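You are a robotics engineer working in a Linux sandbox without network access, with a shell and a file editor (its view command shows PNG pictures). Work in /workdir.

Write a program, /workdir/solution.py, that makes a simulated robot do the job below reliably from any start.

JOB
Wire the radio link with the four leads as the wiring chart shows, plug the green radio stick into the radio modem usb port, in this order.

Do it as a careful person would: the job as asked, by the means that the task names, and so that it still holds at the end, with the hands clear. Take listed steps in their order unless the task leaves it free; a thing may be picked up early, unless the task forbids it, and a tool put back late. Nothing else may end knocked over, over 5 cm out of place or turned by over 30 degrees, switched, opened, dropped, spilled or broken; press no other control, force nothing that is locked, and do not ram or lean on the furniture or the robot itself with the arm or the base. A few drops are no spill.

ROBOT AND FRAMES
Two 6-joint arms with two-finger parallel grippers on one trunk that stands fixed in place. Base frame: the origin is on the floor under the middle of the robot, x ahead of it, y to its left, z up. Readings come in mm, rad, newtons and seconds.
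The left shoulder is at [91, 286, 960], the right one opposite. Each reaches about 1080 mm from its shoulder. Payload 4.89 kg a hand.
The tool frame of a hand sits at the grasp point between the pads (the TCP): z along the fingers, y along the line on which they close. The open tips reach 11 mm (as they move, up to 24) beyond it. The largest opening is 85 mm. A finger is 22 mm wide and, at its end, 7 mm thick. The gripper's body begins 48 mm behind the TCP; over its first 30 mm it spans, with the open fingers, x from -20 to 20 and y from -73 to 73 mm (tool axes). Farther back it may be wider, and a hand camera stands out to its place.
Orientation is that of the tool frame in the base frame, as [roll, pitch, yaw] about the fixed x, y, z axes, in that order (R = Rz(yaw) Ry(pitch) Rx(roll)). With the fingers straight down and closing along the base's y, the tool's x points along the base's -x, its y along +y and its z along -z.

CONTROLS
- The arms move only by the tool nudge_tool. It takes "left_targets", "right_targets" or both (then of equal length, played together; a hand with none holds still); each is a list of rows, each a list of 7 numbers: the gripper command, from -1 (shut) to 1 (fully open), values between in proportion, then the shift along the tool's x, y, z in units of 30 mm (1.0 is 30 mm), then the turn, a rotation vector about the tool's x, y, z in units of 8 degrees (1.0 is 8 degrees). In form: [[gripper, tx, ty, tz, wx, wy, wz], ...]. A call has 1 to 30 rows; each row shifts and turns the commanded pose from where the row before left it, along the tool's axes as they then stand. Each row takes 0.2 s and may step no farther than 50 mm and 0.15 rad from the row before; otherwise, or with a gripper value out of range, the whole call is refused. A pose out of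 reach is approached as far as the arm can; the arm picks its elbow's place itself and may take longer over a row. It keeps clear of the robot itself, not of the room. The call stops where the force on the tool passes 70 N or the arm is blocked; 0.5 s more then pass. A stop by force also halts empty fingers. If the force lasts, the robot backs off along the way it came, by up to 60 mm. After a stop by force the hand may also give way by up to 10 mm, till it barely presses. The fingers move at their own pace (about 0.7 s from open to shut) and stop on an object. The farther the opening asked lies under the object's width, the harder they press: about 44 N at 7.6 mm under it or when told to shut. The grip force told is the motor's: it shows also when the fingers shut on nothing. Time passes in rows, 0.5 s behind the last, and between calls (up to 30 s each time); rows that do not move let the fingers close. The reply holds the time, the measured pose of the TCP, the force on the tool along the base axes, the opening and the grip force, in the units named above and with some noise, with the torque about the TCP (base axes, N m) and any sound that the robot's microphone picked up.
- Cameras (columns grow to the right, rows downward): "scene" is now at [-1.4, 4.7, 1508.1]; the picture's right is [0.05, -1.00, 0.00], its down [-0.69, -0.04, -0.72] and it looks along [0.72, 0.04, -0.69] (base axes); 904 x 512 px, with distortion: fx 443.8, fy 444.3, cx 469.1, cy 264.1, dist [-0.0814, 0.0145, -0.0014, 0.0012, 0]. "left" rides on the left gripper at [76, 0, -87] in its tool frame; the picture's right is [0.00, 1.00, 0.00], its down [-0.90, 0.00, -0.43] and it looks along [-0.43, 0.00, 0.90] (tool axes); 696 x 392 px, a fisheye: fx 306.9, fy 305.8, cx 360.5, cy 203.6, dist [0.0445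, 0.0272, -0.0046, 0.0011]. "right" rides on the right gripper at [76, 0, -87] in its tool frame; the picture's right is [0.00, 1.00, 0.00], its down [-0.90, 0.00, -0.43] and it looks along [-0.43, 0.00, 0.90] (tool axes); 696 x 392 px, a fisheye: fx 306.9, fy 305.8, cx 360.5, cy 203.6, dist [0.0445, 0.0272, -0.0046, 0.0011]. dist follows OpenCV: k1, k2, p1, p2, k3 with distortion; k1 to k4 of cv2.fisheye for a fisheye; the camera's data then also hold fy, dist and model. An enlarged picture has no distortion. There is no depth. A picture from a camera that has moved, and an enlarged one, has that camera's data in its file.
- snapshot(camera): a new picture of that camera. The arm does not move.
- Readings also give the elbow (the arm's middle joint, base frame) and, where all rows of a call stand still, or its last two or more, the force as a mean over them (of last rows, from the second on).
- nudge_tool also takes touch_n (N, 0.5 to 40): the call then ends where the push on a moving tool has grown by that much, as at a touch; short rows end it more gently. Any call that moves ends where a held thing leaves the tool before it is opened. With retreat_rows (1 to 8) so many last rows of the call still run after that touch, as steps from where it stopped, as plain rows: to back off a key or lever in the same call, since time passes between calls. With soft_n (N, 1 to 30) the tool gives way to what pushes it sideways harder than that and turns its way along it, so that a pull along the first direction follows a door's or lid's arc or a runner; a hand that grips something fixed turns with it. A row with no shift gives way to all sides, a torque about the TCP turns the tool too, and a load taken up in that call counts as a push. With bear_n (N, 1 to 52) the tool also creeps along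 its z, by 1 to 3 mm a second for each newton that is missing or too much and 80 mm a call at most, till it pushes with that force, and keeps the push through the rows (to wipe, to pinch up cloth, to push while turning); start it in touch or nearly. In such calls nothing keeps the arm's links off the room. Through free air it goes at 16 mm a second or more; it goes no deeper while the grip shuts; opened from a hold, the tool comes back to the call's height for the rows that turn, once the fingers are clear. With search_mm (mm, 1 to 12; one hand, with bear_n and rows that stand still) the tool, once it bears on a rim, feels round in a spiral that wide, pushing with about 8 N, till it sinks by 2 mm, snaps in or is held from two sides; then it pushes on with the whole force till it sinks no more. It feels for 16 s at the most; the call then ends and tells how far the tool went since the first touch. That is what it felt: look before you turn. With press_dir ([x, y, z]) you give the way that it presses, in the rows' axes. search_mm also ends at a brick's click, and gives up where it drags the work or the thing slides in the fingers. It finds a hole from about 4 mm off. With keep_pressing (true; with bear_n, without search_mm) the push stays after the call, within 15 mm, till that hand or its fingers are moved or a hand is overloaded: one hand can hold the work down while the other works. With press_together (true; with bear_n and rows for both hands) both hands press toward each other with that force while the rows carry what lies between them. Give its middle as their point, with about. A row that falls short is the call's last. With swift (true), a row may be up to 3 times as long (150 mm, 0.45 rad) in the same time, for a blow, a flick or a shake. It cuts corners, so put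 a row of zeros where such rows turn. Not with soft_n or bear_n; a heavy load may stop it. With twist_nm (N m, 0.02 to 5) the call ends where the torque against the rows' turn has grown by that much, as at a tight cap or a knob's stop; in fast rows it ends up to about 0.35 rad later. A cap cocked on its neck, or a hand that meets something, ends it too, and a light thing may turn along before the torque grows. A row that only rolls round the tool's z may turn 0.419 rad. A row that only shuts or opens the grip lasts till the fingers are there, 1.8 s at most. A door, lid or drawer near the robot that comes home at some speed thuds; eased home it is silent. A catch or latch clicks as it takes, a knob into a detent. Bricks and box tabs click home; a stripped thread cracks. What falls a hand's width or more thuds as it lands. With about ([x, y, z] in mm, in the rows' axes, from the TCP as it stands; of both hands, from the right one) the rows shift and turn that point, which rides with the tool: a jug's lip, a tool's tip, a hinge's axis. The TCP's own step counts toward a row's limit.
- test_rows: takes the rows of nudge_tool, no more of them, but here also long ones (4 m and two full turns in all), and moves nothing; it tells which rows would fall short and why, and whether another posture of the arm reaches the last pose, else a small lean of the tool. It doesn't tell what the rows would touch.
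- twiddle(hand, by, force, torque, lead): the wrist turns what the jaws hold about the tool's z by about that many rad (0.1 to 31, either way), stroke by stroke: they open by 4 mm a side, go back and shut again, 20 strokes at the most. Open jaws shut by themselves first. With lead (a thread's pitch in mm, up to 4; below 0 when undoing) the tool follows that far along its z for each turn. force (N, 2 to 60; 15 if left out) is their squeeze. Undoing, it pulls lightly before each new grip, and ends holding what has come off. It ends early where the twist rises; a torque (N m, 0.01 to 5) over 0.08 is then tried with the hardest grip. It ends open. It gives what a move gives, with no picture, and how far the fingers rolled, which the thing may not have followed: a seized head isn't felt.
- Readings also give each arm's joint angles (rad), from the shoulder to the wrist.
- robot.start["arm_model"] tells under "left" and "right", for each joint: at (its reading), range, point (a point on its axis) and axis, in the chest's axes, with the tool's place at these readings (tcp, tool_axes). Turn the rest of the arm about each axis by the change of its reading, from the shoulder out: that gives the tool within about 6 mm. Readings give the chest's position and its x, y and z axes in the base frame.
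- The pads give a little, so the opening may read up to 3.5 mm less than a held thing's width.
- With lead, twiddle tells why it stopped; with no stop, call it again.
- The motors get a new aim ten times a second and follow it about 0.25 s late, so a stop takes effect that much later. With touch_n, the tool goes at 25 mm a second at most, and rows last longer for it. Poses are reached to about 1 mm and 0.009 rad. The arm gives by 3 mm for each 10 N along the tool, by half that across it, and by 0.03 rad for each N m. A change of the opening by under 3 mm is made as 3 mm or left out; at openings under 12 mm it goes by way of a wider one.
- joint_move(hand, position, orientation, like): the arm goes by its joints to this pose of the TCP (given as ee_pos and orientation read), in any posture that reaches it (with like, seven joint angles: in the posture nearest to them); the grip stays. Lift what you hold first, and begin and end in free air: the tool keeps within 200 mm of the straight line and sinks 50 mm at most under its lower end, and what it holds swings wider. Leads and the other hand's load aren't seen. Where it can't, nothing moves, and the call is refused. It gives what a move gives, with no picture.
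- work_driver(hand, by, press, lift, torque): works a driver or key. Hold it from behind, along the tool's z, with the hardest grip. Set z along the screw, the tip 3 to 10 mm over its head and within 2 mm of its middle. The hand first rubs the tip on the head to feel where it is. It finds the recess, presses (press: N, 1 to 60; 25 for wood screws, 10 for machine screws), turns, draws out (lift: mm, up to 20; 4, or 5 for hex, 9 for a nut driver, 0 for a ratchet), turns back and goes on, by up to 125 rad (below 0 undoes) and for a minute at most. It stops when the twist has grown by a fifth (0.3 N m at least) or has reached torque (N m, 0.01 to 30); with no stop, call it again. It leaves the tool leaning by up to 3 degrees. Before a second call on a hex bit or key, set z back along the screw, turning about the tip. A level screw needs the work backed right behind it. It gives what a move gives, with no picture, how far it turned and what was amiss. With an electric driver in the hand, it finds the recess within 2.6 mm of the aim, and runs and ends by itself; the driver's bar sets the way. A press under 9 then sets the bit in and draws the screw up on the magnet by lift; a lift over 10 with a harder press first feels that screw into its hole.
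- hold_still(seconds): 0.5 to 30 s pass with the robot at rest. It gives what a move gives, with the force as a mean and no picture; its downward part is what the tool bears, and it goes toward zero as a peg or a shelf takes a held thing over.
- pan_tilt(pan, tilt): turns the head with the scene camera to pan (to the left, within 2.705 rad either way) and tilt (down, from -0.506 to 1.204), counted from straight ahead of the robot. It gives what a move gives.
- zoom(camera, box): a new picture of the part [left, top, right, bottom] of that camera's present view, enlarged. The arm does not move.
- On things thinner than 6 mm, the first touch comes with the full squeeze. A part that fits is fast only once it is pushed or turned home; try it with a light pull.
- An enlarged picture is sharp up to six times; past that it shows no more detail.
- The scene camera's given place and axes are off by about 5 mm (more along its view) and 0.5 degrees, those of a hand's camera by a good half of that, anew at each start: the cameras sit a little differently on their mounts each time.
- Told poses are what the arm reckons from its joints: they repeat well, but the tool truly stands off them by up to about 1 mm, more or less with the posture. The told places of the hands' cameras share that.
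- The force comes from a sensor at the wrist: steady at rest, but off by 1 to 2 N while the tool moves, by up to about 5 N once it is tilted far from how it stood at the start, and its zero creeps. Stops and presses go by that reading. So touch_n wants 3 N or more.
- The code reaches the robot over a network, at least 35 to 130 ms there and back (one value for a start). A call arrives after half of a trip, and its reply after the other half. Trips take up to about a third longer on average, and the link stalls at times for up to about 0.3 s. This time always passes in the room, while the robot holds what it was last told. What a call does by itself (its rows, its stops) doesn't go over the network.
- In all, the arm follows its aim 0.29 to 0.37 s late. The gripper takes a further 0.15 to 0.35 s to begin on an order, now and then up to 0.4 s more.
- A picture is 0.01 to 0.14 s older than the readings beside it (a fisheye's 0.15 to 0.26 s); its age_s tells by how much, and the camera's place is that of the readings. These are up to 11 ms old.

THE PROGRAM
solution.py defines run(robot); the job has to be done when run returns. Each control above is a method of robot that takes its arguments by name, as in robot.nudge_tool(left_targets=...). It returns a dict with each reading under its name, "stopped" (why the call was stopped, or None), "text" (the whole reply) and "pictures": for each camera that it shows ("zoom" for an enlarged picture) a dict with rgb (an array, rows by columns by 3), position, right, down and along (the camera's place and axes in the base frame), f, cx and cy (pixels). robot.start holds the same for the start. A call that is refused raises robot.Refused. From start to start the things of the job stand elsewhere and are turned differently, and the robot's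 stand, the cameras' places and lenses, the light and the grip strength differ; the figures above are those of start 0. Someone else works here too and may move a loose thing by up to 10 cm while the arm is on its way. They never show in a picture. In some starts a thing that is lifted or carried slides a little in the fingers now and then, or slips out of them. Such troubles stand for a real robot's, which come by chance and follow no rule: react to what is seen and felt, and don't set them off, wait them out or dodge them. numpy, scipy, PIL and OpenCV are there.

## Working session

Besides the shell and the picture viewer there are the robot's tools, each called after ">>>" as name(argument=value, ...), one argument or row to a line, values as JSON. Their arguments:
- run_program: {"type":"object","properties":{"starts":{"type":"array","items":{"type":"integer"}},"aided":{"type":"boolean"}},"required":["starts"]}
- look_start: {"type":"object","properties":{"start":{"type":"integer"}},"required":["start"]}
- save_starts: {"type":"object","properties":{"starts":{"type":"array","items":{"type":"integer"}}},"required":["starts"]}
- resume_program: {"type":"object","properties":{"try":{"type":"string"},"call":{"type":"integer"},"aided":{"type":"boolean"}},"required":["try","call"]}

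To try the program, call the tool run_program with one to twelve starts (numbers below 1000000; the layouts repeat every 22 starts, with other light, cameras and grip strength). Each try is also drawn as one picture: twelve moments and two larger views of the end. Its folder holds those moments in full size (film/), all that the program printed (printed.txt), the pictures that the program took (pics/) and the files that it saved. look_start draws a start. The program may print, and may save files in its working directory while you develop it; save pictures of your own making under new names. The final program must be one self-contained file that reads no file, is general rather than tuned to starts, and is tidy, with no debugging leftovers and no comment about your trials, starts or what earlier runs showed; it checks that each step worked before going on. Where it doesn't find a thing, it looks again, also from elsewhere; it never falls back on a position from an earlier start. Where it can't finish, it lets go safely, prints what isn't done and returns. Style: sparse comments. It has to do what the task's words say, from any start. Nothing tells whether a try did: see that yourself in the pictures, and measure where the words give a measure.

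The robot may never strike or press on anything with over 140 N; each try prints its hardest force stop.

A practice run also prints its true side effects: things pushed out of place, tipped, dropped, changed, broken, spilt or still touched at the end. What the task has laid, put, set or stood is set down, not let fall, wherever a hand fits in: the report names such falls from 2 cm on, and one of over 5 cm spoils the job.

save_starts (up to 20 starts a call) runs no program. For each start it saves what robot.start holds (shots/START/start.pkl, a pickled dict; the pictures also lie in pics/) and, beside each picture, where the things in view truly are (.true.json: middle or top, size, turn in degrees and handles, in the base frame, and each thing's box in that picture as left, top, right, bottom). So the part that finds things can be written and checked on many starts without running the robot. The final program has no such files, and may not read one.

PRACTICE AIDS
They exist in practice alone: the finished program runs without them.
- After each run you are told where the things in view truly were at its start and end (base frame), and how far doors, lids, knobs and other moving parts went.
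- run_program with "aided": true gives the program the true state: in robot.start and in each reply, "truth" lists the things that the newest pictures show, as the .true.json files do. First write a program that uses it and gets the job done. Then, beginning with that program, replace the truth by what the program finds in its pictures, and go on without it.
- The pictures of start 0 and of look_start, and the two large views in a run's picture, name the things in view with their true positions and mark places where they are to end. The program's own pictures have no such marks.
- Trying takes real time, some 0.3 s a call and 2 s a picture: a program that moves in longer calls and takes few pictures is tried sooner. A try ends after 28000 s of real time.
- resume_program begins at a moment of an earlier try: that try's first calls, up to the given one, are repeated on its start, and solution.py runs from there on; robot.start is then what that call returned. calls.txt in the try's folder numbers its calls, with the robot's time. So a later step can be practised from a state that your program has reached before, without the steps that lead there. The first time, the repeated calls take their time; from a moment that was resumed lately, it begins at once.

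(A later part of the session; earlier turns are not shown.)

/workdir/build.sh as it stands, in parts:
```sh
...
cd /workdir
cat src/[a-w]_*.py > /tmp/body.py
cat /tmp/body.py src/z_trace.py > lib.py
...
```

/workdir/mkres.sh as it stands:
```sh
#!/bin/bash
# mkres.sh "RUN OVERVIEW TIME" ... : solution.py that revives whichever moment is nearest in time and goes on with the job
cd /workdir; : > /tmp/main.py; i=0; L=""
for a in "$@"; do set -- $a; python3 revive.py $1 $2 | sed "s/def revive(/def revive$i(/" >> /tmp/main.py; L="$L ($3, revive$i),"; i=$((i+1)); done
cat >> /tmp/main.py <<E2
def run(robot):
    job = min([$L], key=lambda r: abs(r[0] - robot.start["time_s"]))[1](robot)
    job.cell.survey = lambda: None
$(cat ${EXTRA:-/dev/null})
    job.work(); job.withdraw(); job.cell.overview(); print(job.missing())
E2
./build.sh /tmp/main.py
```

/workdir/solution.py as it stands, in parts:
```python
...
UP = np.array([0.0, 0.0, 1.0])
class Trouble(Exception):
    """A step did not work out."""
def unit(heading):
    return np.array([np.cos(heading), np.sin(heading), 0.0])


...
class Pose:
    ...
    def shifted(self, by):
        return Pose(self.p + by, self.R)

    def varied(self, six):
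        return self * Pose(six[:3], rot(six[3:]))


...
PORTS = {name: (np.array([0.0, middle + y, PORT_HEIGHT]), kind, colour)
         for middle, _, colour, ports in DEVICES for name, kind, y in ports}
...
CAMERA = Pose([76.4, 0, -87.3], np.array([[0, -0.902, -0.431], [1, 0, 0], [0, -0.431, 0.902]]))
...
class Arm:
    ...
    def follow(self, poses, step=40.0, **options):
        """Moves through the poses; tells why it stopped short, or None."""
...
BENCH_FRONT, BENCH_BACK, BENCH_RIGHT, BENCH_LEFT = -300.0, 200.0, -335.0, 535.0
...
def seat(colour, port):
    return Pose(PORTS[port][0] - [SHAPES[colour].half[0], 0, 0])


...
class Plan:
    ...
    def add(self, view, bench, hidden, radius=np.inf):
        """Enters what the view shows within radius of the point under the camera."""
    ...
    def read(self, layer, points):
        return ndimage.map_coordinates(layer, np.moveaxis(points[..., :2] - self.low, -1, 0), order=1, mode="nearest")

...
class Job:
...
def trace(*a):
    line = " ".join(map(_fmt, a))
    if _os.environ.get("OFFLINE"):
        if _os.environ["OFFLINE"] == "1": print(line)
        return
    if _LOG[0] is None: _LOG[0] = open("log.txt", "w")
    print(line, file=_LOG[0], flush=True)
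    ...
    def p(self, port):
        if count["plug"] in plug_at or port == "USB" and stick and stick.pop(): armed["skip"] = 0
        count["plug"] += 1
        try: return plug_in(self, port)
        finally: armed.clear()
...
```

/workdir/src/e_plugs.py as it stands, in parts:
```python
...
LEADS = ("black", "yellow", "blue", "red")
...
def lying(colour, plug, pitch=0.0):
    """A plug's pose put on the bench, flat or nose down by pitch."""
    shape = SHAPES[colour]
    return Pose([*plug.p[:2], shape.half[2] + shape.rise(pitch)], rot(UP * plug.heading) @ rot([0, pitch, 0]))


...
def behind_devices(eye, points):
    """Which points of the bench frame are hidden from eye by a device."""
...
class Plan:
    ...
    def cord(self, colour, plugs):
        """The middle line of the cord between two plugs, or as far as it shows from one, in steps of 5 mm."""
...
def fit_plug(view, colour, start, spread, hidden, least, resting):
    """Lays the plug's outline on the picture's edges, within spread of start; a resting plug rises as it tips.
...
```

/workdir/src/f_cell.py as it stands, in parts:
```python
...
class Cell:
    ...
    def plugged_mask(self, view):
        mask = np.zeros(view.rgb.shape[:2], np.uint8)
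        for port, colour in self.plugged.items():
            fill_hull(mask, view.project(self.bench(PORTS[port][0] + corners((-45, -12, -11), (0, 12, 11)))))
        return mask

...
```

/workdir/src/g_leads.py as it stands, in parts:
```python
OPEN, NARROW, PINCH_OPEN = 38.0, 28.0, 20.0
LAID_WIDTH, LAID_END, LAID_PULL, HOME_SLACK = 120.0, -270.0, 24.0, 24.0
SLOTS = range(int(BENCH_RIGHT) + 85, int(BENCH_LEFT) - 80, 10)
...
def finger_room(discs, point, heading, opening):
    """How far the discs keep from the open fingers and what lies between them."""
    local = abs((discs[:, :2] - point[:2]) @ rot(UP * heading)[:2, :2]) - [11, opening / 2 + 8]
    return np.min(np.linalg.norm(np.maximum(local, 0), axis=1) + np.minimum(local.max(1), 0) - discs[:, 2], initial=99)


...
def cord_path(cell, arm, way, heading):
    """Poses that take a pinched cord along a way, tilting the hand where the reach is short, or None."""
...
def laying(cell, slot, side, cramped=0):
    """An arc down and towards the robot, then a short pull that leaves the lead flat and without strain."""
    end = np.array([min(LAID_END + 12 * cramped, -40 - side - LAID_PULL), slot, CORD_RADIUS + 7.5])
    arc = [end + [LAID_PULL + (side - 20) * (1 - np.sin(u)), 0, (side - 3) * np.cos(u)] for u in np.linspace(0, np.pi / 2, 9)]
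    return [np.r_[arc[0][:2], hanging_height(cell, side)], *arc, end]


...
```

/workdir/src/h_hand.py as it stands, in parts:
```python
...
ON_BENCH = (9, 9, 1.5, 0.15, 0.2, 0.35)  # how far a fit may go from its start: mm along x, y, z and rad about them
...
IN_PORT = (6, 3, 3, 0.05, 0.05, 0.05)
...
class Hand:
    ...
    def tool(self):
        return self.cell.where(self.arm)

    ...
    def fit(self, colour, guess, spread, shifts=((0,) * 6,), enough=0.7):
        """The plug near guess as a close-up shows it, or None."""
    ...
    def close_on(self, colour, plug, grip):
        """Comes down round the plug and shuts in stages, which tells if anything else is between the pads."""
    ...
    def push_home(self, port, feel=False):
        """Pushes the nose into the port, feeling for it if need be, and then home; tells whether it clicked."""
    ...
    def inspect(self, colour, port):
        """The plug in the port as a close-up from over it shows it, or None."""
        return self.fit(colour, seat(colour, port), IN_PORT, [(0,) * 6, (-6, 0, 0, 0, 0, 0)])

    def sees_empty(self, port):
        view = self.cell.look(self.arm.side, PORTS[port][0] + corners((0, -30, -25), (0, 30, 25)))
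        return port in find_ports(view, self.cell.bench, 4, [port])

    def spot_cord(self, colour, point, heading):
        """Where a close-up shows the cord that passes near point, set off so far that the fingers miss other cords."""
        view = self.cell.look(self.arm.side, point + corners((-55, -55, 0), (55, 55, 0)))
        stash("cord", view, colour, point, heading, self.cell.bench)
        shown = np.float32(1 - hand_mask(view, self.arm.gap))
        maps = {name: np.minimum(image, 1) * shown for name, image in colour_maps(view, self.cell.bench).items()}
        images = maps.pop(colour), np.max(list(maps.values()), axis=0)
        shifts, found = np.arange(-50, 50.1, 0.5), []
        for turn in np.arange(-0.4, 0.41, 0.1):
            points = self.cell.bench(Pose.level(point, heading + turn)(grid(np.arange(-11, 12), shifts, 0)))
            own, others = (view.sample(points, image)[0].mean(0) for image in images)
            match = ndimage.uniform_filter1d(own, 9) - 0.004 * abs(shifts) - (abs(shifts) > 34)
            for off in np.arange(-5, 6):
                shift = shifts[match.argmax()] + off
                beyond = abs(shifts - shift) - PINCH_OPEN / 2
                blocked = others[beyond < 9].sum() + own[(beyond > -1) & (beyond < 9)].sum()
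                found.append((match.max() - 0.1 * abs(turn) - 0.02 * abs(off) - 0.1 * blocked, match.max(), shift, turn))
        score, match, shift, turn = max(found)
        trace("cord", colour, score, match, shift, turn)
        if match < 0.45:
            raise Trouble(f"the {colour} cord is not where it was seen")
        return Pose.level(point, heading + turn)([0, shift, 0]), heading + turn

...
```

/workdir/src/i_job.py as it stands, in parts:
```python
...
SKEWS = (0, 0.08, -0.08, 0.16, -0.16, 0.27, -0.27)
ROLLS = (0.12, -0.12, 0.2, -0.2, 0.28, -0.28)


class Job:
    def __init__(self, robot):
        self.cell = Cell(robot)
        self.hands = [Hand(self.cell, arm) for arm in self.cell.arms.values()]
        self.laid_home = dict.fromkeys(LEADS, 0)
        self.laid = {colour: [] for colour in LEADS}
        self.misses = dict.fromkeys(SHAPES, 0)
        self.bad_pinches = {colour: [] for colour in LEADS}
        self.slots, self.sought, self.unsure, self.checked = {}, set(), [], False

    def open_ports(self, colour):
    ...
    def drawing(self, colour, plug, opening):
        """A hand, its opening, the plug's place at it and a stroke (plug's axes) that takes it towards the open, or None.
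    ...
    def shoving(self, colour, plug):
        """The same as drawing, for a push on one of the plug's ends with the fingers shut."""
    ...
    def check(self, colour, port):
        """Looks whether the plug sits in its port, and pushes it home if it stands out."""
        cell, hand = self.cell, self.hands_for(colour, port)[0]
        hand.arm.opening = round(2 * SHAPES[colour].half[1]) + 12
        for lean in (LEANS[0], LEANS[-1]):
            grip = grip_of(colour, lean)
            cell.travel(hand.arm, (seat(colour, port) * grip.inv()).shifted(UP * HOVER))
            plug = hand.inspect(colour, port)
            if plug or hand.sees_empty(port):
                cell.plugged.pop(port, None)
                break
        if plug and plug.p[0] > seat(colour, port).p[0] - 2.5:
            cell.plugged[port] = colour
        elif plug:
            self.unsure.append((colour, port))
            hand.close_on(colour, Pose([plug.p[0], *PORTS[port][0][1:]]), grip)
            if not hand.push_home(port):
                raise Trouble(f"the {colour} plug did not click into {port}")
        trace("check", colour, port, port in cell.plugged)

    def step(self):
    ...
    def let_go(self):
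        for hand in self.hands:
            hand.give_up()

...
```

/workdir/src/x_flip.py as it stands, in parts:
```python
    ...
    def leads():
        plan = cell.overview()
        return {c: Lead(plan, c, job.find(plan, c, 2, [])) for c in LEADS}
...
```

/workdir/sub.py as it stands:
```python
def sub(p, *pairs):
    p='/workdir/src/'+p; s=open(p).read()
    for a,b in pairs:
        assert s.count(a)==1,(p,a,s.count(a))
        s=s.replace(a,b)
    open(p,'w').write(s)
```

```bash
cd /workdir; cat > /tmp/e.py <<'E'
from sub import sub
sub('h_hand.py',('''        """The plug in the port as a close-up from over it shows it, or None."""
        return self.fit(colour, seat(colour, port), IN_PORT, [(0,) * 6, (-6, 0, 0, 0, 0, 0)])
''','''        """How far the plug stands out of the port as a close-up from over it shows, or None if it isn't there."""
        home = seat(colour, port)
        plug = self.fit(colour, home, IN_PORT, [(0,) * 6, (-6, 0, 0, 0, 0, 0)])
        if plug is None:
            return None
        sight, off = plug.p - (self.tool * CAMERA).p, home.p - plug.p
        return off[0] - off[2] * sight[0] / sight[2]
'''))
sub('i_job.py',('''            plug = hand.inspect(colour, port)
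            if plug or hand.sees_empty(port):
                cell.plugged.pop(port, None)
                break
        if plug and plug.p[0] > seat(colour, port).p[0] - 2.5:
            cell.plugged[port] = colour
        elif plug:
            self.unsure.append((colour, port))
            hand.close_on(colour, Pose([plug.p[0], *PORTS[port][0][1:]]), grip)
            if not hand.push_home(port):
                raise Trouble(f"the {colour} plug did not click into {port}")
        trace("check", colour, port, port in cell.plugged)
''','''            out = hand.inspect(colour, port)
            if out is not None or hand.sees_empty(port):
                cell.plugged.pop(port, None)
                break
        trace("check", colour, port, out)
        if out is None:
            return
        if out < (PLAINLY_OUT if port in self.pushed_again else MAYBE_OUT):
            cell.plugged[port] = colour
            return
        self.unsure.append((colour, port))
        hand.close_on(colour, seat(colour, port).shifted([-out, 0, 0]), grip)
        if not hand.push_home(port):
            if port in self.pushed_again:
                raise Trouble(f"the {colour} plug did not click into {port}")
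            hand.let_go()
        self.pushed_again.add(port)
'''),
('''ROLLS = (0.12, -0.12, 0.2, -0.2, 0.28, -0.28)
''','''ROLLS = (0.12, -0.12, 0.2, -0.2, 0.28, -0.28)
MAYBE_OUT, PLAINLY_OUT = 1.3, 2.2  # mm by which a plug seems to stand out of its port
'''),
('''        self.slots, self.sought, self.unsure, self.checked = {}, set(), [], False
''','''        self.slots, self.sought, self.pushed_again = {}, set(), set()
        self.unsure, self.checked = [], False
'''))
E
PYTHONPATH=. python3 /tmp/e.py
cat > /tmp/extra.py <<'E'
    job.cell.plugged["USB"] = "green"
    globals()["MAYBE_OUT"] = -9
E
EXTRA=/tmp/extra.py ./mkres.sh "035_start5 19 848" && tail -8 solution.py
```

```text
    return job

def run(robot):
    job = min([ (848, revive0),], key=lambda r: abs(r[0] - robot.start["time_s"]))[1](robot)
    job.cell.survey = lambda: None
    job.cell.plugged["USB"] = "green"
    globals()["MAYBE_OUT"] = -9
    job.work(); job.withdraw(); job.cell.overview(); print(job.missing())
```

>>> resume_program(
  try="035_start5",
  call=430,
)

```text
start 5: the program ran to its end; ended at 1045 s after 151 calls; force stops 0; side effects: none; picture: runs/036_start5/film.png
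truly, at the start (base frame, mm): blue network lead middle [698.0, 372.0, 745.0]; blue network plug middle [794.0, 447.0, 747.0], turned -77.0 degrees; blue network plug middle [810.0, 347.0, 748.0], turned -76.0 degrees; red trigger lead middle [663.0, 266.0, 745.0]; red trigger plug middle [773.0, 275.0, 747.0], turned -115.0 degrees; red trigger plug middle [750.0, 179.0, 747.0], turned -111.0 degrees; black power lead middle [748.0, 66.0, 743.0]; black power plug middle [864.0, 80.0, 747.0], turned -109.0 degrees; black power plug middle [830.0, -18.0, 747.0], turned -109.0 degrees; yellow network lead middle [699.0, -199.0, 743.0]; yellow network plug middle [779.0, -112.0, 747.0], turned -69.0 degrees; yellow network plug middle [817.0, -208.0, 747.0], turned -68.0 degrees; green radio stick middle [1000.0, 526.0, 748.0], turned -73.0 degrees
truly, at the end (base frame, mm): blue network lead middle [777.0, 36.0, 761.0]; blue network plug middle [881.0, 92.0, 780.0], turned -90.0 degrees; blue network plug middle [881.0, -18.0, 780.0], turned -90.0 degrees; red trigger lead middle [776.0, -100.0, 767.0]; red trigger plug middle [881.0, -136.0, 780.0], turned 90.0 degrees; red trigger plug middle [881.0, -62.0, 780.0], turned 90.0 degrees; black power lead middle [777.0, 356.0, 760.0]; black power plug middle [879.0, 388.0, 780.0], turned -90.0 degrees; black power plug middle [879.0, 318.0, 780.0], turned -90.0 degrees; yellow network lead middle [777.0, 184.0, 762.0]; yellow network plug middle [881.0, 236.0, 780.0], turned -90.0 degrees; yellow network plug middle [881.0, 131.0, 780.0], turned -90.0 degrees; green radio stick middle [865.0, 277.0, 780.0], turned -90.0 degrees
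truly, parts that move: top tool drawer unit drawer slides from 0 (shut) to 405 (open) mm: 0 at the start, 0 to 0 on the way, 0 at the end; second tool drawer unit drawer slides from 0 (shut) to 405 (open) mm: 0 at the start, 0 to 0 on the way, 0 at the end
[]
```

```bash
cd /workdir; grep "check\|pushed\|TROUBLE\|pop" runs/036_start5/log.txt | cut -c1-130
```

```text
check black 24V -0.26
pushed 15.00 False False [0.3 -0.2 0.2] [-0.0 0.7 -0.0] [0.1 2.7 0.7]
pushed 46.00 False False [1.5 0.1 -0.3] [0.1 2.2 -0.0] [0.5 7.8 0.6]
check black DC 3.00
pushed 15.00 False False [-1.7 -0.1 0.2] [-0.2 0.7 -0.0] [0.6 3.9 0.5]
pushed 46.00 False False [0.8 -0.2 1.3] [-0.1 2.2 -0.1] [0.5 9.5 0.5]
check yellow LAN -0.25
pushed 15.00 False False [0.3 -0.0 0.2] [-0.1 0.7 -0.1] [-0.4 3.6 0.2]
pushed 46.00 False False [2.1 -0.1 -0.3] [0.0 2.1 0.0] [0.4 8.5 0.8]
check yellow 2 -0.55
pushed 15.00 False False [0.7 0.2 0.1] [-0.0 0.6 -0.1] [0.3 3.1 0.5]
pushed 46.00 False False [2.4 0.2 -0.5] [0.2 2.2 0.1] [0.9 8.5 1.4]
check blue 3 -0.56
pushed 15.00 False False [0.7 0.6 0.2] [-0.4 0.7 -0.2] [-0.4 2.9 0.6]
pushed 46.00 False False [2.7 0.2 0.0] [-0.2 2.2 -0.2] [0.0 8.5 0.7]
check blue NET -1.64
pushed 15.00 False False [1.7 0.0 0.2] [0.0 0.7 0.1] [0.0 2.6 0.7]
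pushed 46.00 False False [3.8 -0.1 -0.8] [-0.3 2.1 0.0] [-1.3 7.1 -0.4]
check red TRIG 0.08
pushed 15.00 False False [0.1 -0.4 0.2] [0.3 0.4 0.2] [0.7 1.5 0.5]
pushed 46.00 False False [1.4 -0.2 -0.5] [0.1 2.2 0.2] [0.3 8.5 -0.3]
check red IN -0.39
pushed 15.00 False False [0.5 -0.1 0.2] [0.1 0.5 0.1] [0.2 1.9 0.3]
pushed 46.00 False False [1.8 -0.1 -0.2] [-0.1 2.3 0.0] [-0.1 7.4 -0.1]
check green USB -0.92
pushed 15.00 False False [0.9 0.0 0.2] [0.1 0.7 0.0] [0.8 3.1 1.0]
pushed 46.00 False False [2.4 -0.2 -0.1] [0.1 2.2 0.0] [1.7 8.3 0.8]
check black 24V -0.35
check black DC 0.19
check yellow LAN -0.83
check yellow 2 -1.17
check blue 3 -0.55
check blue NET -1.35
check red TRIG -0.31
check red IN -0.51
check green USB -0.84
```

```bash
cd /workdir; cat src/a_geom.py src/b_bench.py
```

```text
"""Wire the radio link as its chart shows, then plug in the radio stick."""
import functools
import heapq
import itertools

import cv2
import numpy as np
from scipy import ndimage, optimize, sparse
from scipy.sparse.csgraph import dijkstra
from scipy.spatial.transform import Rotation

UP = np.array([0.0, 0.0, 1.0])


class Trouble(Exception):
    """A step did not work out."""


def unit(heading):
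    return np.array([np.cos(heading), np.sin(heading), 0.0])


def wrap(angle):
    return (angle + np.pi) % (2 * np.pi) - np.pi


def rot(vector):
    return cv2.Rodrigues(np.asarray(vector, float))[0]


def rotvec(matrix):
    return Rotation.from_matrix(matrix).as_rotvec()


class Pose:
    def __init__(self, p, R=np.eye(3)):
        self.p, self.R = np.array(p, float), R

    @staticmethod
    def level(p, heading):
        return Pose(p, rot(UP * heading))

    @property
    def heading(self):
        return np.arctan2(self.R[1, 0], self.R[0, 0])

    def __call__(self, points):
        return np.asarray(points, float) @ self.R.T + self.p

    def __mul__(self, other):
        return Pose(self(other.p), self.R @ other.R)

    def inv(self):
        return Pose(-self.R.T @ self.p, self.R.T)

    def shifted(self, by):
        return Pose(self.p + by, self.R)

    def varied(self, six):
        return self * Pose(six[:3], rot(six[3:]))


class View:
    """A picture with its camera; mount corrects the camera's told place."""

    def __init__(self, picture, mount=np.zeros(6)):
        self.rgb = np.asarray(picture["rgb"])
        u, _, v = np.linalg.svd(np.column_stack([picture[k] for k in ("right", "down", "along")]))
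        self.told = Pose(picture["position"], u @ v)
        self.pose = self.told.varied(mount)
        self.focal = np.array([picture["f"], picture.get("fy", picture["f"])])
        self.centre = np.array([picture["cx"], picture["cy"]])
        self.model = picture.get("model")
        self.dist = picture.get("dist")

    def project(self, points, pose=None):
        x, y, z = np.moveaxis((pose or self.pose).inv()(points), -1, 0)
        if self.model == "fisheye":
            r = np.hypot(x, y) + 1e-9
            t = np.arctan2(r, z)
            s = t * np.polyval([*self.dist[3::-1], 1], t * t) / r
            a, b = x * s, y * s
        else:
            z = np.maximum(z, 1e-3)
            a, b = np.clip(x / z, -9, 9), np.clip(y / z, -9, 9)
            if self.model:
                k1, k2, p1, p2, k3 = self.dist
                r2 = np.minimum(a * a + b * b, 2.5)
                s = np.polyval([k3, k2, k1, 1], r2)
                a, b = (a * s + 2 * p1 * a * b + p2 * (r2 + 2 * a * a),
                        b * s + 2 * p2 * a * b + p1 * (r2 + 2 * b * b))
        return np.stack([a, b], -1) * self.focal + self.centre

    def inside(self, pixels, margin=1):
        size = np.array(self.rgb.shape[1::-1])
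        return ((pixels >= margin) & (pixels < size - 1 - margin)).all(-1)

    def sample(self, points, image=None):
        """Values of the picture at a 2-d array of points, and which of them it shows."""
        uv = self.project(points).astype(np.float32)
        image = self.rgb if image is None else image
        values = cv2.remap(image, uv[..., 0], uv[..., 1], cv2.INTER_LINEAR, borderMode=cv2.BORDER_REPLICATE)
        return values, self.inside(uv)


def grid(xs, ys, zs):
    return np.squeeze(np.stack(np.meshgrid(xs, ys, zs, indexing="ij"), -1)).astype(float)


def log_colour(rgb, blur):
    return np.log(cv2.GaussianBlur(rgb.astype(np.float32), (0, 0), blur) + 8)


def resample(line, step):
    lengths = np.r_[0, np.cumsum(np.linalg.norm(np.diff(line, axis=0), axis=1))]
    at = np.linspace(0, lengths[-1], max(2, round(lengths[-1] / step) + 1))
    return np.column_stack([np.interp(at, lengths, column) for column in np.transpose(line)])


def cheapest_path(cost, ends, length):
    """The cells of a cheap way across a grid of costs, between two ends or from one, drawn out towards the given length."""
    index = np.arange(cost.size).reshape(cost.shape)
    cells = np.column_stack(np.unravel_index(index.ravel(), cost.shape))
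    pairs = [(index[:-1], index[1:]), (index[:, :-1], index[:, 1:]),
             (index[:-1, :-1], index[1:, 1:]), (index[:-1, 1:], index[1:, :-1])]
    a, b = (np.concatenate([part.ravel() for part in side]) for side in zip(*pairs))

    def graph(a, b, weight):
        return sparse.csr_matrix((weight * np.linalg.norm(cells[a] - cells[b], axis=1), (a, b)), (cost.size,) * 2)

    total, trees = 0, []
    for end in ends:
        root = index[tuple(np.clip(np.int32(end), 0, np.subtract(cost.shape, 1)))]
        spent, before = dijkstra(graph(a, b, (cost.flat[a] + cost.flat[b]) / 2), False, root, True)
        reached = np.flatnonzero(before >= 0)
        gone = dijkstra(graph(reached, before[reached], 1), False, root)
        total += spent + (12 * abs(gone - length / 2) if len(ends) == 2 else 4 * abs(gone - length))
        trees.append(before)
    halves = [[total.argmin()], [total.argmin()]]
    for half, before in zip(halves, trees):
        while before[half[-1]] >= 0:
            half.append(before[half[-1]])
    return cells[halves[0][::-1] + halves[1][1:]]


def disc(radius):
    return cv2.getStructuringElement(cv2.MORPH_ELLIPSE, (2 * radius + 1,) * 2)

# The bench frame: x into the devices (their faces at 0), y to the left, z up from the bench top.
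DEVICE_DEPTH, DEVICE_HEIGHT, PORT_HEIGHT = 90.0, 80.0, 40.0
DEVICES = (  # middle, width, colour, ports from left to right
    (359.8, 100.0, (52, 54, 57), (("12V", "barrel", 22), ("24V", "barrel", -22))),
    (227.0, 126.0, (222, 222, 220), (("DC", "barrel", 41), ("USB", "usb", 0), ("LAN", "network", -41))),
    (61.5, 164.0, (86, 92, 99), (("1", "network", 60), ("2", "network", 20),
                                  ("3", "network", -20), ("4", "network", -60))),
    (-90.3, 100.0, (45, 94, 100), (("NET", "network", 22), ("TRIG", "jack", -22))),
    (-208.3, 98.0, (180, 172, 149), (("IN", "jack", 22), ("OUT", "jack", -22))),
)
PORTS = {name: (np.array([0.0, middle + y, PORT_HEIGHT]), kind, colour)
         for middle, _, colour, ports in DEVICES for name, kind, y in ports}
MOUTHS = {"network": (13.0, 9.0), "usb": (13.0, 5.4), "barrel": (6.5,), "jack": (4.5,)}
WIRING = {"black": ("24V", "DC"), "yellow": ("LAN", "2"), "blue": ("3", "NET"), "red": ("TRIG", "IN")}  # as on the chart
STICK_PORT = "USB"
USUAL_BENCH_HEIGHT, BENCH_COLOUR = 740.0, (145, 145, 147)


def guess_benches(view, count=8):
    """Places where the picture shows the colours of the row of devices, the best first."""
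    cell, reach = 8.0, 53
    xs, ys = np.arange(-220, 1650, cell), np.arange(-1100, 1100, cell)
    image = log_colour(view.rgb, 1.5)
    spots = []
    for x, z, light in ((-25.0, 0.0, None), (0.0, 26.0, 0), (28.0, DEVICE_HEIGHT, 20)):
        values, seen = view.sample(grid(xs, ys, USUAL_BENCH_HEIGHT + z), image)
        values = np.where(seen[..., None], values, 0)
        for (middle, width, colour, _), k in itertools.product(DEVICES, (-0.36, 0.36)):
            colour = np.float32(BENCH_COLOUR) if light is None else np.float32(colour) + light
            spots.append((values, [x, middle + width * k, 0], np.log(colour + 8)))
    found = []
    for heading in np.radians(np.arange(-81, 82, 3)):
        errors = []
        for values, point, colour in spots:
            i, j = np.round(rot(UP * heading) @ point / cell).astype(int)[:2] + reach
            errors.append(values[i:i + len(xs) - 2 * reach, j:j + len(ys) - 2 * reach] - colour)
        errors = np.array(errors)
        errors -= np.sort(errors, axis=0)[10:-10].mean(0)
        grey = errors.mean(-1)
        miss = (grey / 0.25) ** 2 + ((errors - grey[..., None]) ** 2).sum(-1) / 0.1 ** 2
        score = np.exp(-miss / 2).mean(0)
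        i, j = np.unravel_index(score.argmax(), score.shape)
        found.append((score[i, j], xs[i + reach], ys[j + reach], heading))
    return [Pose.level([x, y, USUAL_BENCH_HEIGHT], heading) for _, x, y, heading in sorted(found)[:-count - 1:-1]]


def locate_bench(view):
    """The bench's frame as the scene camera has it, or None."""
    for bench in guess_benches(view):
        view.pose = view.told
        for reach in (24, 8, 4):
            pixels = find_ports(view, bench, reach)
            if len(pixels) < 3:
                break
            bench, mounts, error = fit_bench(bench, [("scene", view, pixels)])
            view.pose = view.told.varied(mounts["scene"])
        trace("bench guess", bench.p, np.degrees(bench.heading), len(pixels))
        if len(pixels) >= 6 and error < 1.2:
            return bench
    return None


def port_pattern(name, cell, blur):
    _, kind, colour = PORTS[name]
    mouth = np.array(MOUTHS[kind]) / 2
    y, z = np.meshgrid(np.arange(-round(11 / cell), round(11 / cell) + 1) * cell,
                       np.arange(-round(8 / cell), round(8 / cell) + 1) * cell)
    out = np.hypot(y, z) - mouth[0] if len(mouth) == 1 else np.maximum(abs(y) - mouth[0], abs(z) - mouth[1])
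    hole, ring = np.clip(0.5 - out / cell, 0, 1), np.clip(0.5 - (out - 0.7) / cell, 0, 1)
    pattern = 28 * hole + 165 * (ring - hole) + np.mean(colour) * (1 - ring)
    return cv2.GaussianBlur(pattern.astype(np.float32), (0, 0), blur / cell)


def port_match(view, bench, name, reach, cell):
    """How well the port's pattern fits at each shift on its face."""
    middle = PORTS[name][0]
    away = np.linalg.norm(bench(middle) - view.pose.p)
    pattern = port_pattern(name, cell, max(0.25, 0.7 * away / view.focal[0]))
    n = round(reach / cell)
    rows, columns = (np.arange(-n - k // 2, n + k // 2 + 1) * cell for k in pattern.shape)
    points = np.swapaxes(grid(0, middle[1] + columns, middle[2] + rows), 0, 1)
    face, seen = view.sample(bench(points), view.rgb.mean(-1, dtype=np.float32))
    match = cv2.matchTemplate(face, pattern, cv2.TM_CCOEFF_NORMED)
    hidden = cv2.matchTemplate(np.float32(~seen), np.ones_like(pattern), cv2.TM_CCORR) > 0.5
    return np.where(hidden, 0, match)


def find_ports(view, bench, reach, names=PORTS, depths=(0,)):
    """Pixels of the ports that are seen within reach (mm) of where the bench puts them."""
    near, cell, pixels = min(reach, 5.0), 0.25, {}
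    if reach > near:
        total = np.array([sum(np.maximum(port_match(view, bench * Pose([depth, 0, 0]), name, reach, 0.5), 0) ** 2
                              for name in names) for depth in depths])
        total = ndimage.gaussian_filter(ndimage.maximum_filter(total, (1, 5, 5)), (0, 2, 2))
        k, i, j = np.unravel_index(total.argmax(), total.shape)
        bench = bench * Pose([depths[k], 0.5 * j - reach, 0.5 * i - reach])
    for name in names:
        match = port_match(view, bench, name, near, cell)
        i, j = np.unravel_index(match.argmax(), match.shape)
        if match[i, j] > 0.7 and 0 < min(i, j) and max(i, j) < len(match) - 1:
            fine = [(a - c) / (2 * (a - 2 * b + c) - 1e-9) for a, b, c in (match[i, j - 1:j + 2], match[i - 1:i + 2, j])]
            offset = np.array([0, j + fine[0] - len(match) // 2, i + fine[1] - len(match) // 2]) * cell
            pixels[name] = view.project(bench(PORTS[name][0] + offset))
    return pixels


def fit_bench(bench, sightings, finger_offsets={}):
    """Adjusts the bench and the cameras' mounts to sightings (camera, view, ports' pixels)."""
    cameras = sorted({camera for camera, _, _ in sightings})
    doubt = {"scene": [6] * 3 + [0.01] * 3, "left": [3] * 3 + [0.005] * 3, "right": [3] * 3 + [0.005] * 3}
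    spread = np.concatenate([[200, 200, 30, 0.3]] + [doubt[c] for c in cameras])
    base = np.r_[bench.p, bench.heading, np.zeros(6 * len(cameras))]

    def misses(x):
        x = base + x * spread
        frame, out = Pose.level(x[:3], x[3]), []
        for camera, view, pixels in sightings:
            k = 4 + 6 * cameras.index(camera)
            points = frame([PORTS[name][0] for name in pixels])
            mm = np.linalg.norm(points - view.told.p, axis=1, keepdims=True) / view.focal[0]
            out.append((view.project(points, view.told.varied(x[k:k + 6])) - list(pixels.values())) * mm)
        return np.concatenate(out).ravel()

    def cost(x):
        e = misses(x) / 0.3
        _, down, along = CAMERA.inv()(FINGER_MIDDLE)
        fingers = [(x * spread)[4 + 6 * k:10 + 6 * k] @ [1, 0, 0, 0, along, -down] + finger_offsets[c]
                   for k, c in enumerate(cameras) if c in finger_offsets]
        return np.r_[e / (1 + (e / 2) ** 2) ** 0.25, np.divide(fingers, 0.1), x]

    best = optimize.least_squares(cost, np.zeros(len(base))).x
    x = base + best * spread
    mounts = {c: x[4 + 6 * k:10 + 6 * k] for k, c in enumerate(cameras)}
    return Pose.level(x[:3], x[3]), mounts, np.sqrt(np.mean(misses(best) ** 2))
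```

```bash
cd /workdir; cat src/g_leads.py; cat src/z_trace.py; python3 -c "import pyflakes" ; python3 -c "import pycodestyle"; python3 --version
```

```text
OPEN, NARROW, PINCH_OPEN = 38.0, 28.0, 20.0
LAID_WIDTH, LAID_END, LAID_PULL, HOME_SLACK = 120.0, -270.0, 24.0, 24.0
SLOTS = range(int(BENCH_RIGHT) + 85, int(BENCH_LEFT) - 80, 10)


def plug_discs(colour, plug):
    """The plug as discs (x, y, radius) on the bench."""
    shape = SHAPES[colour]
    xs = np.arange(shape.end + 3, shape.tip - 2, 4)
    return np.c_[plug(np.outer(xs, [1, 0, 0]))[:, :2], np.where(abs(xs) < shape.half[0] - 3, shape.half[1], 5)]


def loop_discs(ports):
    """Where the cord of a lead that is plugged in at both ends hangs."""
    left, right = (PORTS[port][0][1] for port in ports)
    line = [(0, left), (-150, left), (-180, (left + right) / 2), (-150, right), (0, right)]
    line = resample(np.array(line), 5)
    return np.c_[line, np.full(len(line), 6)]


def touching(discs, others):
    """Which of the discs touch one of the others."""
    return (np.linalg.norm(discs[:, None, :2] - others[:, :2], axis=-1) < discs[:, None, 2] + others[:, 2]).any(1)


def finger_room(discs, point, heading, opening):
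    """How far the discs keep from the open fingers and what lies between them."""
    local = abs((discs[:, :2] - point[:2]) @ rot(UP * heading)[:2, :2]) - [11, opening / 2 + 8]
    return np.min(np.linalg.norm(np.maximum(local, 0), axis=1) + np.minimum(local.max(1), 0) - discs[:, 2], initial=99)


class Lead:
    """A loose lead with the one or two of its plugs that are in sight; its cord runs from the first."""

    def __init__(self, plan, colour, plugs):
        self.colour, self.plugs, self.cord = colour, plugs, plan.cord(colour, plugs)
        self.sense = 1 if cv2.contourArea(np.float32(self.cord), True) > 0 else -1
        self.shown = plan.read(ndimage.maximum_filter(np.minimum(plan.flat[colour], 1), 3), self.cord)
        self.cord_discs = np.c_[self.cord, np.full(len(self.cord), CORD_RADIUS)]
        self.plug_discs = [plug_discs(colour, plug) for plug in self.plugs]
        self.discs = np.concatenate([self.plug_discs[0][::-1], self.cord_discs, *self.plug_discs[1:]])
        self.span = (self.discs[:, 1] - self.discs[:, 2]).min(), (self.discs[:, 1] + self.discs[:, 2]).max()

    def hidden_by(self, plan, other):
        """How much of the lead's middle line shows the other's colour where they meet."""
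        line = resample(np.c_[self.discs[:, :2], touching(self.discs, other.discs)], 1)
        line = line[line[:, 2] > 0.3]
        own, others = (np.minimum(plan.read(plan.flat[lead.colour], line), 1) for lead in (self, other))
        return np.maximum(others - own, 0).sum()

    def pinches(self, discs, failures):
        """Places to take the cord as (point, anticlockwise heading, length of the longer side), the best first."""
        found, n = [], len(self.cord)
        length = 5.0 * (n - 1) if len(self.plugs) == 2 else CORD_LENGTH
        for k in range(11, min(n - 4, round(length / 5) - 10)):
            way = self.sense * (self.cord[k + 2] - self.cord[k - 2])
            heading, near = np.arctan2(way[1], way[0]), min(5.0 * k, length - 5.0 * k)
            around = np.concatenate([discs, *self.plug_discs, self.cord_discs[:k - 6], self.cord_discs[k + 7:]])
            room = max(finger_room(around, self.cord[k] + off * unit(heading + np.pi / 2)[:2], heading, PINCH_OPEN) - abs(off) / 2
                       for off in (-4, 0, 4))
            side, shown = max(CORD_LENGTH - near, CORD_LENGTH / 2), self.shown[k - 3:k + 4].min()
            doubt = 3 * max(8 - room, 0) + 150 * (room < 1) + 500 * max(0.6 - shown, 0)
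            doubt += sum(6 * max(30 - np.linalg.norm(self.cord[k] - point[:2]), 0) for point in failures)
            if shown > 0.2 and room > -8:
                found.append((side + doubt, np.r_[self.cord[k], CORD_RADIUS], heading, side))
        return [f[1:] for f in sorted(found, key=lambda f: f[0])]

    def ready(self, home, discs):
        """Whether it lies in front of its ports with both plugs free to be taken."""
        if len(self.plugs) < 2:
            return False
        for k, plug in enumerate(self.plugs):
            around = np.concatenate([discs, self.plug_discs[1 - k], self.cord_discs[6:-6]])
            if abs(plug.heading) > 1.0 or finger_room(around, plug.p, plug.heading, NARROW) < 2:
                return False
        return home - 115 < self.span[0] and self.span[1] < home + 115 and abs(np.mean(self.span) - home) < 45


def pinch(point, heading, tilt=0.0):
    """The tool's pose with a cord at point, running along heading between the ends of the pads."""
    axes = rot([0, -tilt, 0]) @ tool_axes(heading, 0)
    return Pose(point - axes[:, 2] * (tip_length(5) - CORD_RADIUS), axes)


def cord_path(cell, arm, way, heading):
    """Poses that take a pinched cord along a way, tilting the hand where the reach is short, or None."""
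    tools = []
    for point in way:
        tilts = np.arange(0, min(0.01 * point[2], 0.8), 0.07)
        tools.append(next((tool for tool in (pinch(point, heading, tilt) for tilt in tilts)
                           if cell.reach(arm, tool) > 14), None))
        if tools[-1] is None:
            return None
    return tools if cell.room(arm, tools[::2] + tools[-1:], PINCH_OPEN) > 8 else None


def hanging_height(cell, side):
    return side + (95 if cell.plugged else 65)


def lifting(cell, lead, point, side):
    """An arc up and over the plugs, so that they leave the bench without being dragged."""
    over = np.mean([*(plug.p[:2] for plug in lead.plugs), lead.cord[-1]][:2], axis=0)
    over = np.array([np.clip(over[0], BENCH_FRONT + 70, -60), np.clip(over[1], SLOTS[0], SLOTS[-1]), point[2]])
    arc = [over + (point - over) * np.cos(u) + UP * side * np.sin(u) for u in np.linspace(0, np.pi / 2, 9)]
    return [*arc, np.r_[over[:2], hanging_height(cell, side)]]


def laying(cell, slot, side, cramped=0):
    """An arc down and towards the robot, then a short pull that leaves the lead flat and without strain."""
    end = np.array([min(LAID_END + 12 * cramped, -40 - side - LAID_PULL), slot, CORD_RADIUS + 7.5])
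    arc = [end + [LAID_PULL + (side - 20) * (1 - np.sin(u)), 0, (side - 3) * np.cos(u)] for u in np.linspace(0, np.pi / 2, 9)]
    return [np.r_[arc[0][:2], hanging_height(cell, side)], *arc, end]


def splay(side):
    """How much farther a lead may spread to one side when it is held off its middle."""
    return 1.3 * max(side - CORD_LENGTH / 2 - 5, 0)


def sorting(spans, covers, homes, ready, slots, blocked):
    """The shortest list of moves (colour, slot) that leaves each lead by itself in front of its ports, or None.

    covers lists pairs (upper, lower). slots tells where a lead can go and with what splay,
    by its colour or by the slot it was laid in.
    """
    colours = list(spans)

    def astray(state):
        return sum(colour not in ready if slot is None else abs(slot - homes[colour]) > HOME_SLACK
                   for colour, slot in zip(colours, state))

    start, count, done = (None,) * len(colours), itertools.count(), set()
    queue = [(0, 0, 0, start, [])]
    while queue and len(done) < 20000:
        _, _, cost, state, moves = heapq.heappop(queue)
        if not astray(state):
            return moves
        if state in done:
            continue
        done.add(state)
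        places = dict(zip(colours, state))
        for k, colour in enumerate(colours):
            taken = blocked + [spans[c] if s is None else (s - LAID_WIDTH / 2 - 6, s + LAID_WIDTH / 2 + 6)
                               for c, s in places.items() if c != colour]
            splays = slots[colour if places[colour] is None else places[colour]]
            gaps = {s: min((max(low - s, s - high) for low, high in taken), default=999) - LAID_WIDTH / 2 for s in splays}
            free = {s: 0.008 * min(abs(s - homes[colour]), HOME_SLACK) + 0.015 * (splays[s] + max(14 + splays[s] - gap, 0))
                    for s, gap in gaps.items() if gap > 0}
            edges = [s for s in free if s - SLOTS.step not in free or s + SLOTS.step not in free]
            at_home = sorted((s for s in free if abs(s - homes[colour]) <= HOME_SLACK), key=free.get)
            covered = sum(places[top] is None and places[colour] is None for top, under in covers if under == colour)
            for slot in set(edges + at_home[:1]):
                after = state[:k] + (slot,) + state[k + 1:]
                spent = cost + 1 + 6 * covered + free[slot]
                heapq.heappush(queue, (spent + 1.2 * astray(after), next(count), spent, after, moves + [(colour, slot)]))
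    return None


def gathering(spans, covers, ready, slots, blocked):
    """Where the leads lie too far spread to be sorted: the move that takes up the most room and covers the least."""
    moves = []
    for colour, (low, high) in spans.items():
        taken = np.array(blocked + [span for c, span in spans.items() if c != colour] + [(0, 0)])
        covered = sum(under == colour for _, under in covers)
        for slot in slots[colour]:
            overlap = np.minimum(taken[:, 1], slot + LAID_WIDTH / 2) - np.maximum(taken[:, 0], slot - LAID_WIDTH / 2)
            moves.append((np.maximum(overlap, 0).sum() + 400 * covered + 200 * (colour in ready) - (high - low), colour, slot))
    return [min(moves)[1:]] if moves else None


import os as _os
_LOG = [None]
def _fmt(a):
    if isinstance(a, (float, np.floating)): return f"{a:.2f}"
    if isinstance(a, np.ndarray): return "[" + " ".join(f"{v:.1f}" for v in a.ravel()) + "]"
    return str(a)
def trace(*a):
    line = " ".join(map(_fmt, a))
    if _os.environ.get("OFFLINE"):
        if _os.environ["OFFLINE"] == "1": print(line)
        return
    if _LOG[0] is None: _LOG[0] = open("log.txt", "w")
    print(line, file=_LOG[0], flush=True)
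_TRUTH = []
def keep(reply):
    _TRUTH[:] = reply.get("truth") or []
def true_plugs(cell, colour):
    out = []
    for t in _TRUTH:
        if t["name"].startswith(colour) and ("plug" in t["name"] or "stick" in t["name"]) and "yaw" in t:
            sh = SHAPES[colour]; h = np.radians(t["yaw"] + 90)
            out.append(cell.bench.inv() * Pose.level(np.array(t["centre"]) - unit(h) * (sh.tip + sh.end) / 2, h))
    return out
_N = [0]
def show(plan, cell):
    if _os.environ.get("OFFLINE"): return
    import pickle
    _N[0] += 1
    im = np.zeros(plan.source.shape + (3,), np.uint8)
    for view in plan.views:
        v, ok = view.sample(cell.bench(plan.points + UP * 4)); im[ok] = v[ok]
    cv2.imwrite(f"over{_N[0]:02d}.jpg", im[::-1, ::-1, ::-1][int(plan.low[0]+len(im)-(170 if len(plan.views)>3 else 70)):])
    pickle.dump((cell.bench.p, cell.bench.heading, cell.mounts, getattr(cell, "plugged", None)), open(f"over{_N[0]:02d}.pkl", "wb"))
    trace("overview", _N[0])
def draw(plan, leads):
    if _os.environ.get("OFFLINE"): return
    f = f"over{_N[0]:02d}.jpg"; im = cv2.imread(f)
    top = plan.low[0] + im.shape[0] - 1; left = plan.low[1] + im.shape[1] - 1
    for lead in leads.values():
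        for x, y, r in lead.discs[::2]: cv2.circle(im, (int(left - y), int(top - x)), 1, (255, 255, 255), -1)
    cv2.imwrite(f.replace("over", "seen"), im)
def stash(kind, view, *rest):
    if _os.environ.get("OFFLINE"): return
    import pickle
    plain = lambda a: ("Pose", a.p, a.R) if isinstance(a, Pose) else a
    with open("stash.pkl", "ab") as f:
        pickle.dump((kind, {k: plain(v) for k, v in vars(view).items() if k != "rgb"}, [plain(a) for a in rest]), f)
Python 3.13.15Traceback (most recent call last):
  File "<string>", line 1, in <module>
    import pyflakes
ModuleNotFoundError: No module named 'pyflakes'
Traceback (most recent call last):
  File "<string>", line 1, in <module>
    import pycodestyle
ModuleNotFoundError: No module named 'pycodestyle'
```

```bash
cd /workdir; cat > final.py <<'E'
# final.py: builds the tidy solution.py from src/ (no tracing) and lints it
import ast,glob,re,builtins
src=''.join(open(f).read().strip('\n')+'\n\n\n' for f in sorted(glob.glob('src/[a-w]_*.py')))
lines=src.split('\n'); drop=set(i for i,l in enumerate(lines) if l.rstrip().endswith('# DEBUG'))
for n in ast.walk(ast.parse(src)):
    if isinstance(n,ast.Expr) and isinstance(n.value,ast.Call) and getattr(n.value.func,'id','') in ('trace','keep','show','draw','stash'):
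        drop|=set(range(n.lineno-1,n.end_lineno))
out='\n'.join(l for i,l in enumerate(lines) if i not in drop).strip('\n')+'\n'
out=re.sub(r'\n{4,}','\n\n\n',out)
open('solution.py','w').write(out)
tree=ast.parse(out)
names=[n for n in ast.walk(tree) if isinstance(n,ast.Name)]
loads={n.id for n in names if isinstance(n.ctx,ast.Load)}
attrs={n.attr for n in ast.walk(tree) if isinstance(n,ast.Attribute) and isinstance(n.ctx,ast.Load)}
defined=set(dir(builtins))|{n.id for n in names if isinstance(n.ctx,ast.Store)}|{n.arg for n in ast.walk(tree) if isinstance(n,ast.arg)}
for n in ast.walk(tree):
    if isinstance(n,(ast.FunctionDef,ast.ClassDef)):
        defined.add(n.name)
        if n.name not in loads|attrs|{'run'} and not n.name.startswith('__'): print('unused def',n.name)
    if isinstance(n,(ast.Import,ast.ImportFrom)):
        for a in n.names:
            defined.add(a.asname or a.name)
            if (a.asname or a.name) not in loads: print('unused import',a.name)
    if isinstance(n,ast.ExceptHandler) and n.name: defined.add(n.name)
    if isinstance(n,ast.Attribute) and isinstance(n.ctx,ast.Store) and n.attr not in attrs: print('unused attr',n.attr,n.lineno)
    if isinstance(n,ast.FunctionDef):
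        own=[m for m in ast.walk(n) if isinstance(m,ast.Name)]
        used={m.id for m in own if isinstance(m.ctx,ast.Load)}|{'_','self'}
        for v in {m.id for m in own if isinstance(m.ctx,ast.Store)}|{a.arg for a in n.args.args}:
            if v not in used: print('unused local',n.name,v)
for n in tree.body:
    if isinstance(n,ast.Assign):
        for m in ast.walk(n):
            if isinstance(m,ast.Name) and isinstance(m.ctx,ast.Store) and m.id not in loads: print('unused global',m.id)
print('undefined',loads-defined)
L=out.split('\n'); print(len(L),'lines; over 125:',[(i+1,len(l)) for i,l in enumerate(L) if len(l)>125])
print([l for l in L if re.search(r'DEBUG|trace|open\(|pickle|truth',l)])
E
python3 final.py
```

```text
unused local plugged_mask colour
unused local spot_cord score
unused global _
unused global _
unused global _
undefined set()
1646 lines; over 125: [(589, 127), (960, 130), (1013, 126), (1069, 127), (1144, 131), (1214, 126), (1445, 132), (1487, 135), (1504, 127), (1525, 127)]
[]
```

```bash
cd /workdir; for n in 589 960 1013 1069 1144 1214 1445 1487 1504 1525; do sed -n ${n}p solution.py; done; grep -n "view.pose = view.told$" -B3 -A3 solution.py | head -20; grep -n "^# The bench frame" -B4 -A2 solution.py
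```

```text
            seen &= (covered == 0) & ~behind_devices(eye, points) & (np.linalg.norm((points - eye)[..., :2], axis=-1) < radius)
            room = max(finger_room(around, self.cord[k] + off * unit(heading + np.pi / 2)[:2], heading, PINCH_OPEN) - abs(off) / 2
    arc = [end + [LAID_PULL + (side - 20) * (1 - np.sin(u)), 0, (side - 3) * np.cos(u)] for u in np.linspace(0, np.pi / 2, 9)]
            moves.append((np.maximum(overlap, 0).sum() + 400 * covered + 200 * (colour in ready) - (high - low), colour, slot))
            found = fit_plug(view, colour, bench * guess.varied(np.array(shift, float)), spread, hidden, least, spread == ON_BENCH)
        self.arm.follow([self.cell.bench * tool.shifted(UP * up - tool.R[:, 2] * out) for out, up in ((22, 0), (30, 18))], 15)
            slide = room < 3.5 and (self.drawing(colour, lying(colour, plug), opening) or self.shoving(colour, lying(colour, plug)))
            self.slots[key] = [s for s in SLOTS if cord_path(self.cell, hand.arm, laying(self.cell, s, key[2] + 10), flip - np.pi / 2)]
        homes = dict(zip(sorted(LEADS, key=middles.get), np.linspace(min(middles.values()) - 8, max(middles.values()) + 8, 4)))
        spans = {c: np.clip(lead.span, homes[c] - 70, homes[c] + 70) if c in ready else lead.span for c, lead in leads.items()}
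196-def locate_bench(view):
197-    """The bench's frame as the scene camera has it, or None."""
198-    for bench in guess_benches(view):
199:        view.pose = view.told
200-        for reach in (24, 8, 4):
201-            pixels = find_ports(view, bench, reach)
202-            if len(pixels) < 3:
146-def disc(radius):
147-    return cv2.getStructuringElement(cv2.MORPH_ELLIPSE, (2 * radius + 1,) * 2)
148-
149-
150:# The bench frame: x into the devices (their faces at 0), y to the left, z up from the bench top.
151-DEVICE_DEPTH, DEVICE_HEIGHT, PORT_HEIGHT = 90.0, 80.0, 40.0
152-DEVICES = (  # middle, width, colour, ports from left to right
```

```bash
cd /workdir; cat > /tmp/e.py <<'E'
from sub import sub
sub('e_plugs.py',('''            seen &= (covered == 0) & ~behind_devices(eye, points) & (np.linalg.norm((points - eye)[..., :2], axis=-1) < radius)
''','''            seen &= (covered == 0) & ~behind_devices(eye, points)
            seen &= np.linalg.norm((points - eye)[..., :2], axis=-1) < radius
'''))
sub('f_cell.py',('for port, colour in self.plugged.items():','for port in self.plugged:'))
sub('g_leads.py',('''            room = max(finger_room(around, self.cord[k] + off * unit(heading + np.pi / 2)[:2], heading, PINCH_OPEN) - abs(off) / 2
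                       for off in (-4, 0, 4))
''','''            across = unit(heading + np.pi / 2)[:2]
            room = max(finger_room(around, self.cord[k] + off * across, heading, PINCH_OPEN) - abs(off) / 2
                       for off in (-4, 0, 4))
'''),
('''    arc = [end + [LAID_PULL + (side - 20) * (1 - np.sin(u)), 0, (side - 3) * np.cos(u)] for u in np.linspace(0, np.pi / 2, 9)]
''','''    arc = [end + [LAID_PULL + (side - 20) * (1 - np.sin(u)), 0, (side - 3) * np.cos(u)] for u in QUARTER]
'''),
('''for u in np.linspace(0, np.pi / 2, 9)]
    return [*arc, np.r_''','''for u in QUARTER]
    return [*arc, np.r_'''),
('''int(BENCH_LEFT) - 80, 10)
''','''int(BENCH_LEFT) - 80, 10)
QUARTER = np.linspace(0, np.pi / 2, 9)
'''),
('''            moves.append((np.maximum(overlap, 0).sum() + 400 * covered + 200 * (colour in ready) - (high - low), colour, slot))
''','''            cost = np.maximum(overlap, 0).sum() + 400 * covered + 200 * (colour in ready) - (high - low)
            moves.append((cost, colour, slot))
'''))
sub('h_hand.py',('''            found = fit_plug(view, colour, bench * guess.varied(np.array(shift, float)), spread, hidden, least, spread == ON_BENCH)
''','''            start = bench * guess.varied(np.array(shift, float))
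            found = fit_plug(view, colour, start, spread, hidden, least, spread == ON_BENCH)
'''),
('''        self.arm.follow([self.cell.bench * tool.shifted(UP * up - tool.R[:, 2] * out) for out, up in ((22, 0), (30, 18))], 15)
''','''        way = [tool.shifted(UP * up - tool.R[:, 2] * out) for out, up in ((22, 0), (30, 18))]
        self.arm.follow([self.cell.bench * tool for tool in way], 15)
'''),
('''        score, match, shift, turn = max(found)
        trace("cord", colour, score, match, shift, turn)
''','''        _, match, shift, turn = max(found)
        trace("cord", colour, max(found)[0], match, shift, turn)
'''))
sub('i_job.py',('''            slide = room < 3.5 and (self.drawing(colour, lying(colour, plug), opening) or self.shoving(colour, lying(colour, plug)))
''','''            flat = lying(colour, plug)
            slide = room < 3.5 and (self.drawing(colour, flat, opening) or self.shoving(colour, flat))
'''),
('''            self.slots[key] = [s for s in SLOTS if cord_path(self.cell, hand.arm, laying(self.cell, s, key[2] + 10), flip - np.pi / 2)]
''','''            self.slots[key] = [s for s in SLOTS
                               if cord_path(self.cell, hand.arm, laying(self.cell, s, key[2] + 10), flip - np.pi / 2)]
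'''),
('''        homes = dict(zip(sorted(LEADS, key=middles.get), np.linspace(min(middles.values()) - 8, max(middles.values()) + 8, 4)))
''','''        row = sorted(LEADS, key=middles.get)
        homes = dict(zip(row, np.linspace(middles[row[0]] - 8, middles[row[-1]] + 8, len(row))))
'''),
('''        spans = {c: np.clip(lead.span, homes[c] - 70, homes[c] + 70) if c in ready else lead.span for c, lead in leads.items()}
''','''        spans = {c: np.clip(lead.span, homes[c] - 70, homes[c] + 70) if c in ready else lead.span
                 for c, lead in leads.items()}
'''))
E
PYTHONPATH=. python3 /tmp/e.py; python3 final.py; python3 -c "import solution"; cp solution.py old/final_037.py; rm -rf old/src_037; cp -r src old/src_037
```

```text
unused global _
unused global _
unused global _
undefined set()
1656 lines; over 125: []
[]
```

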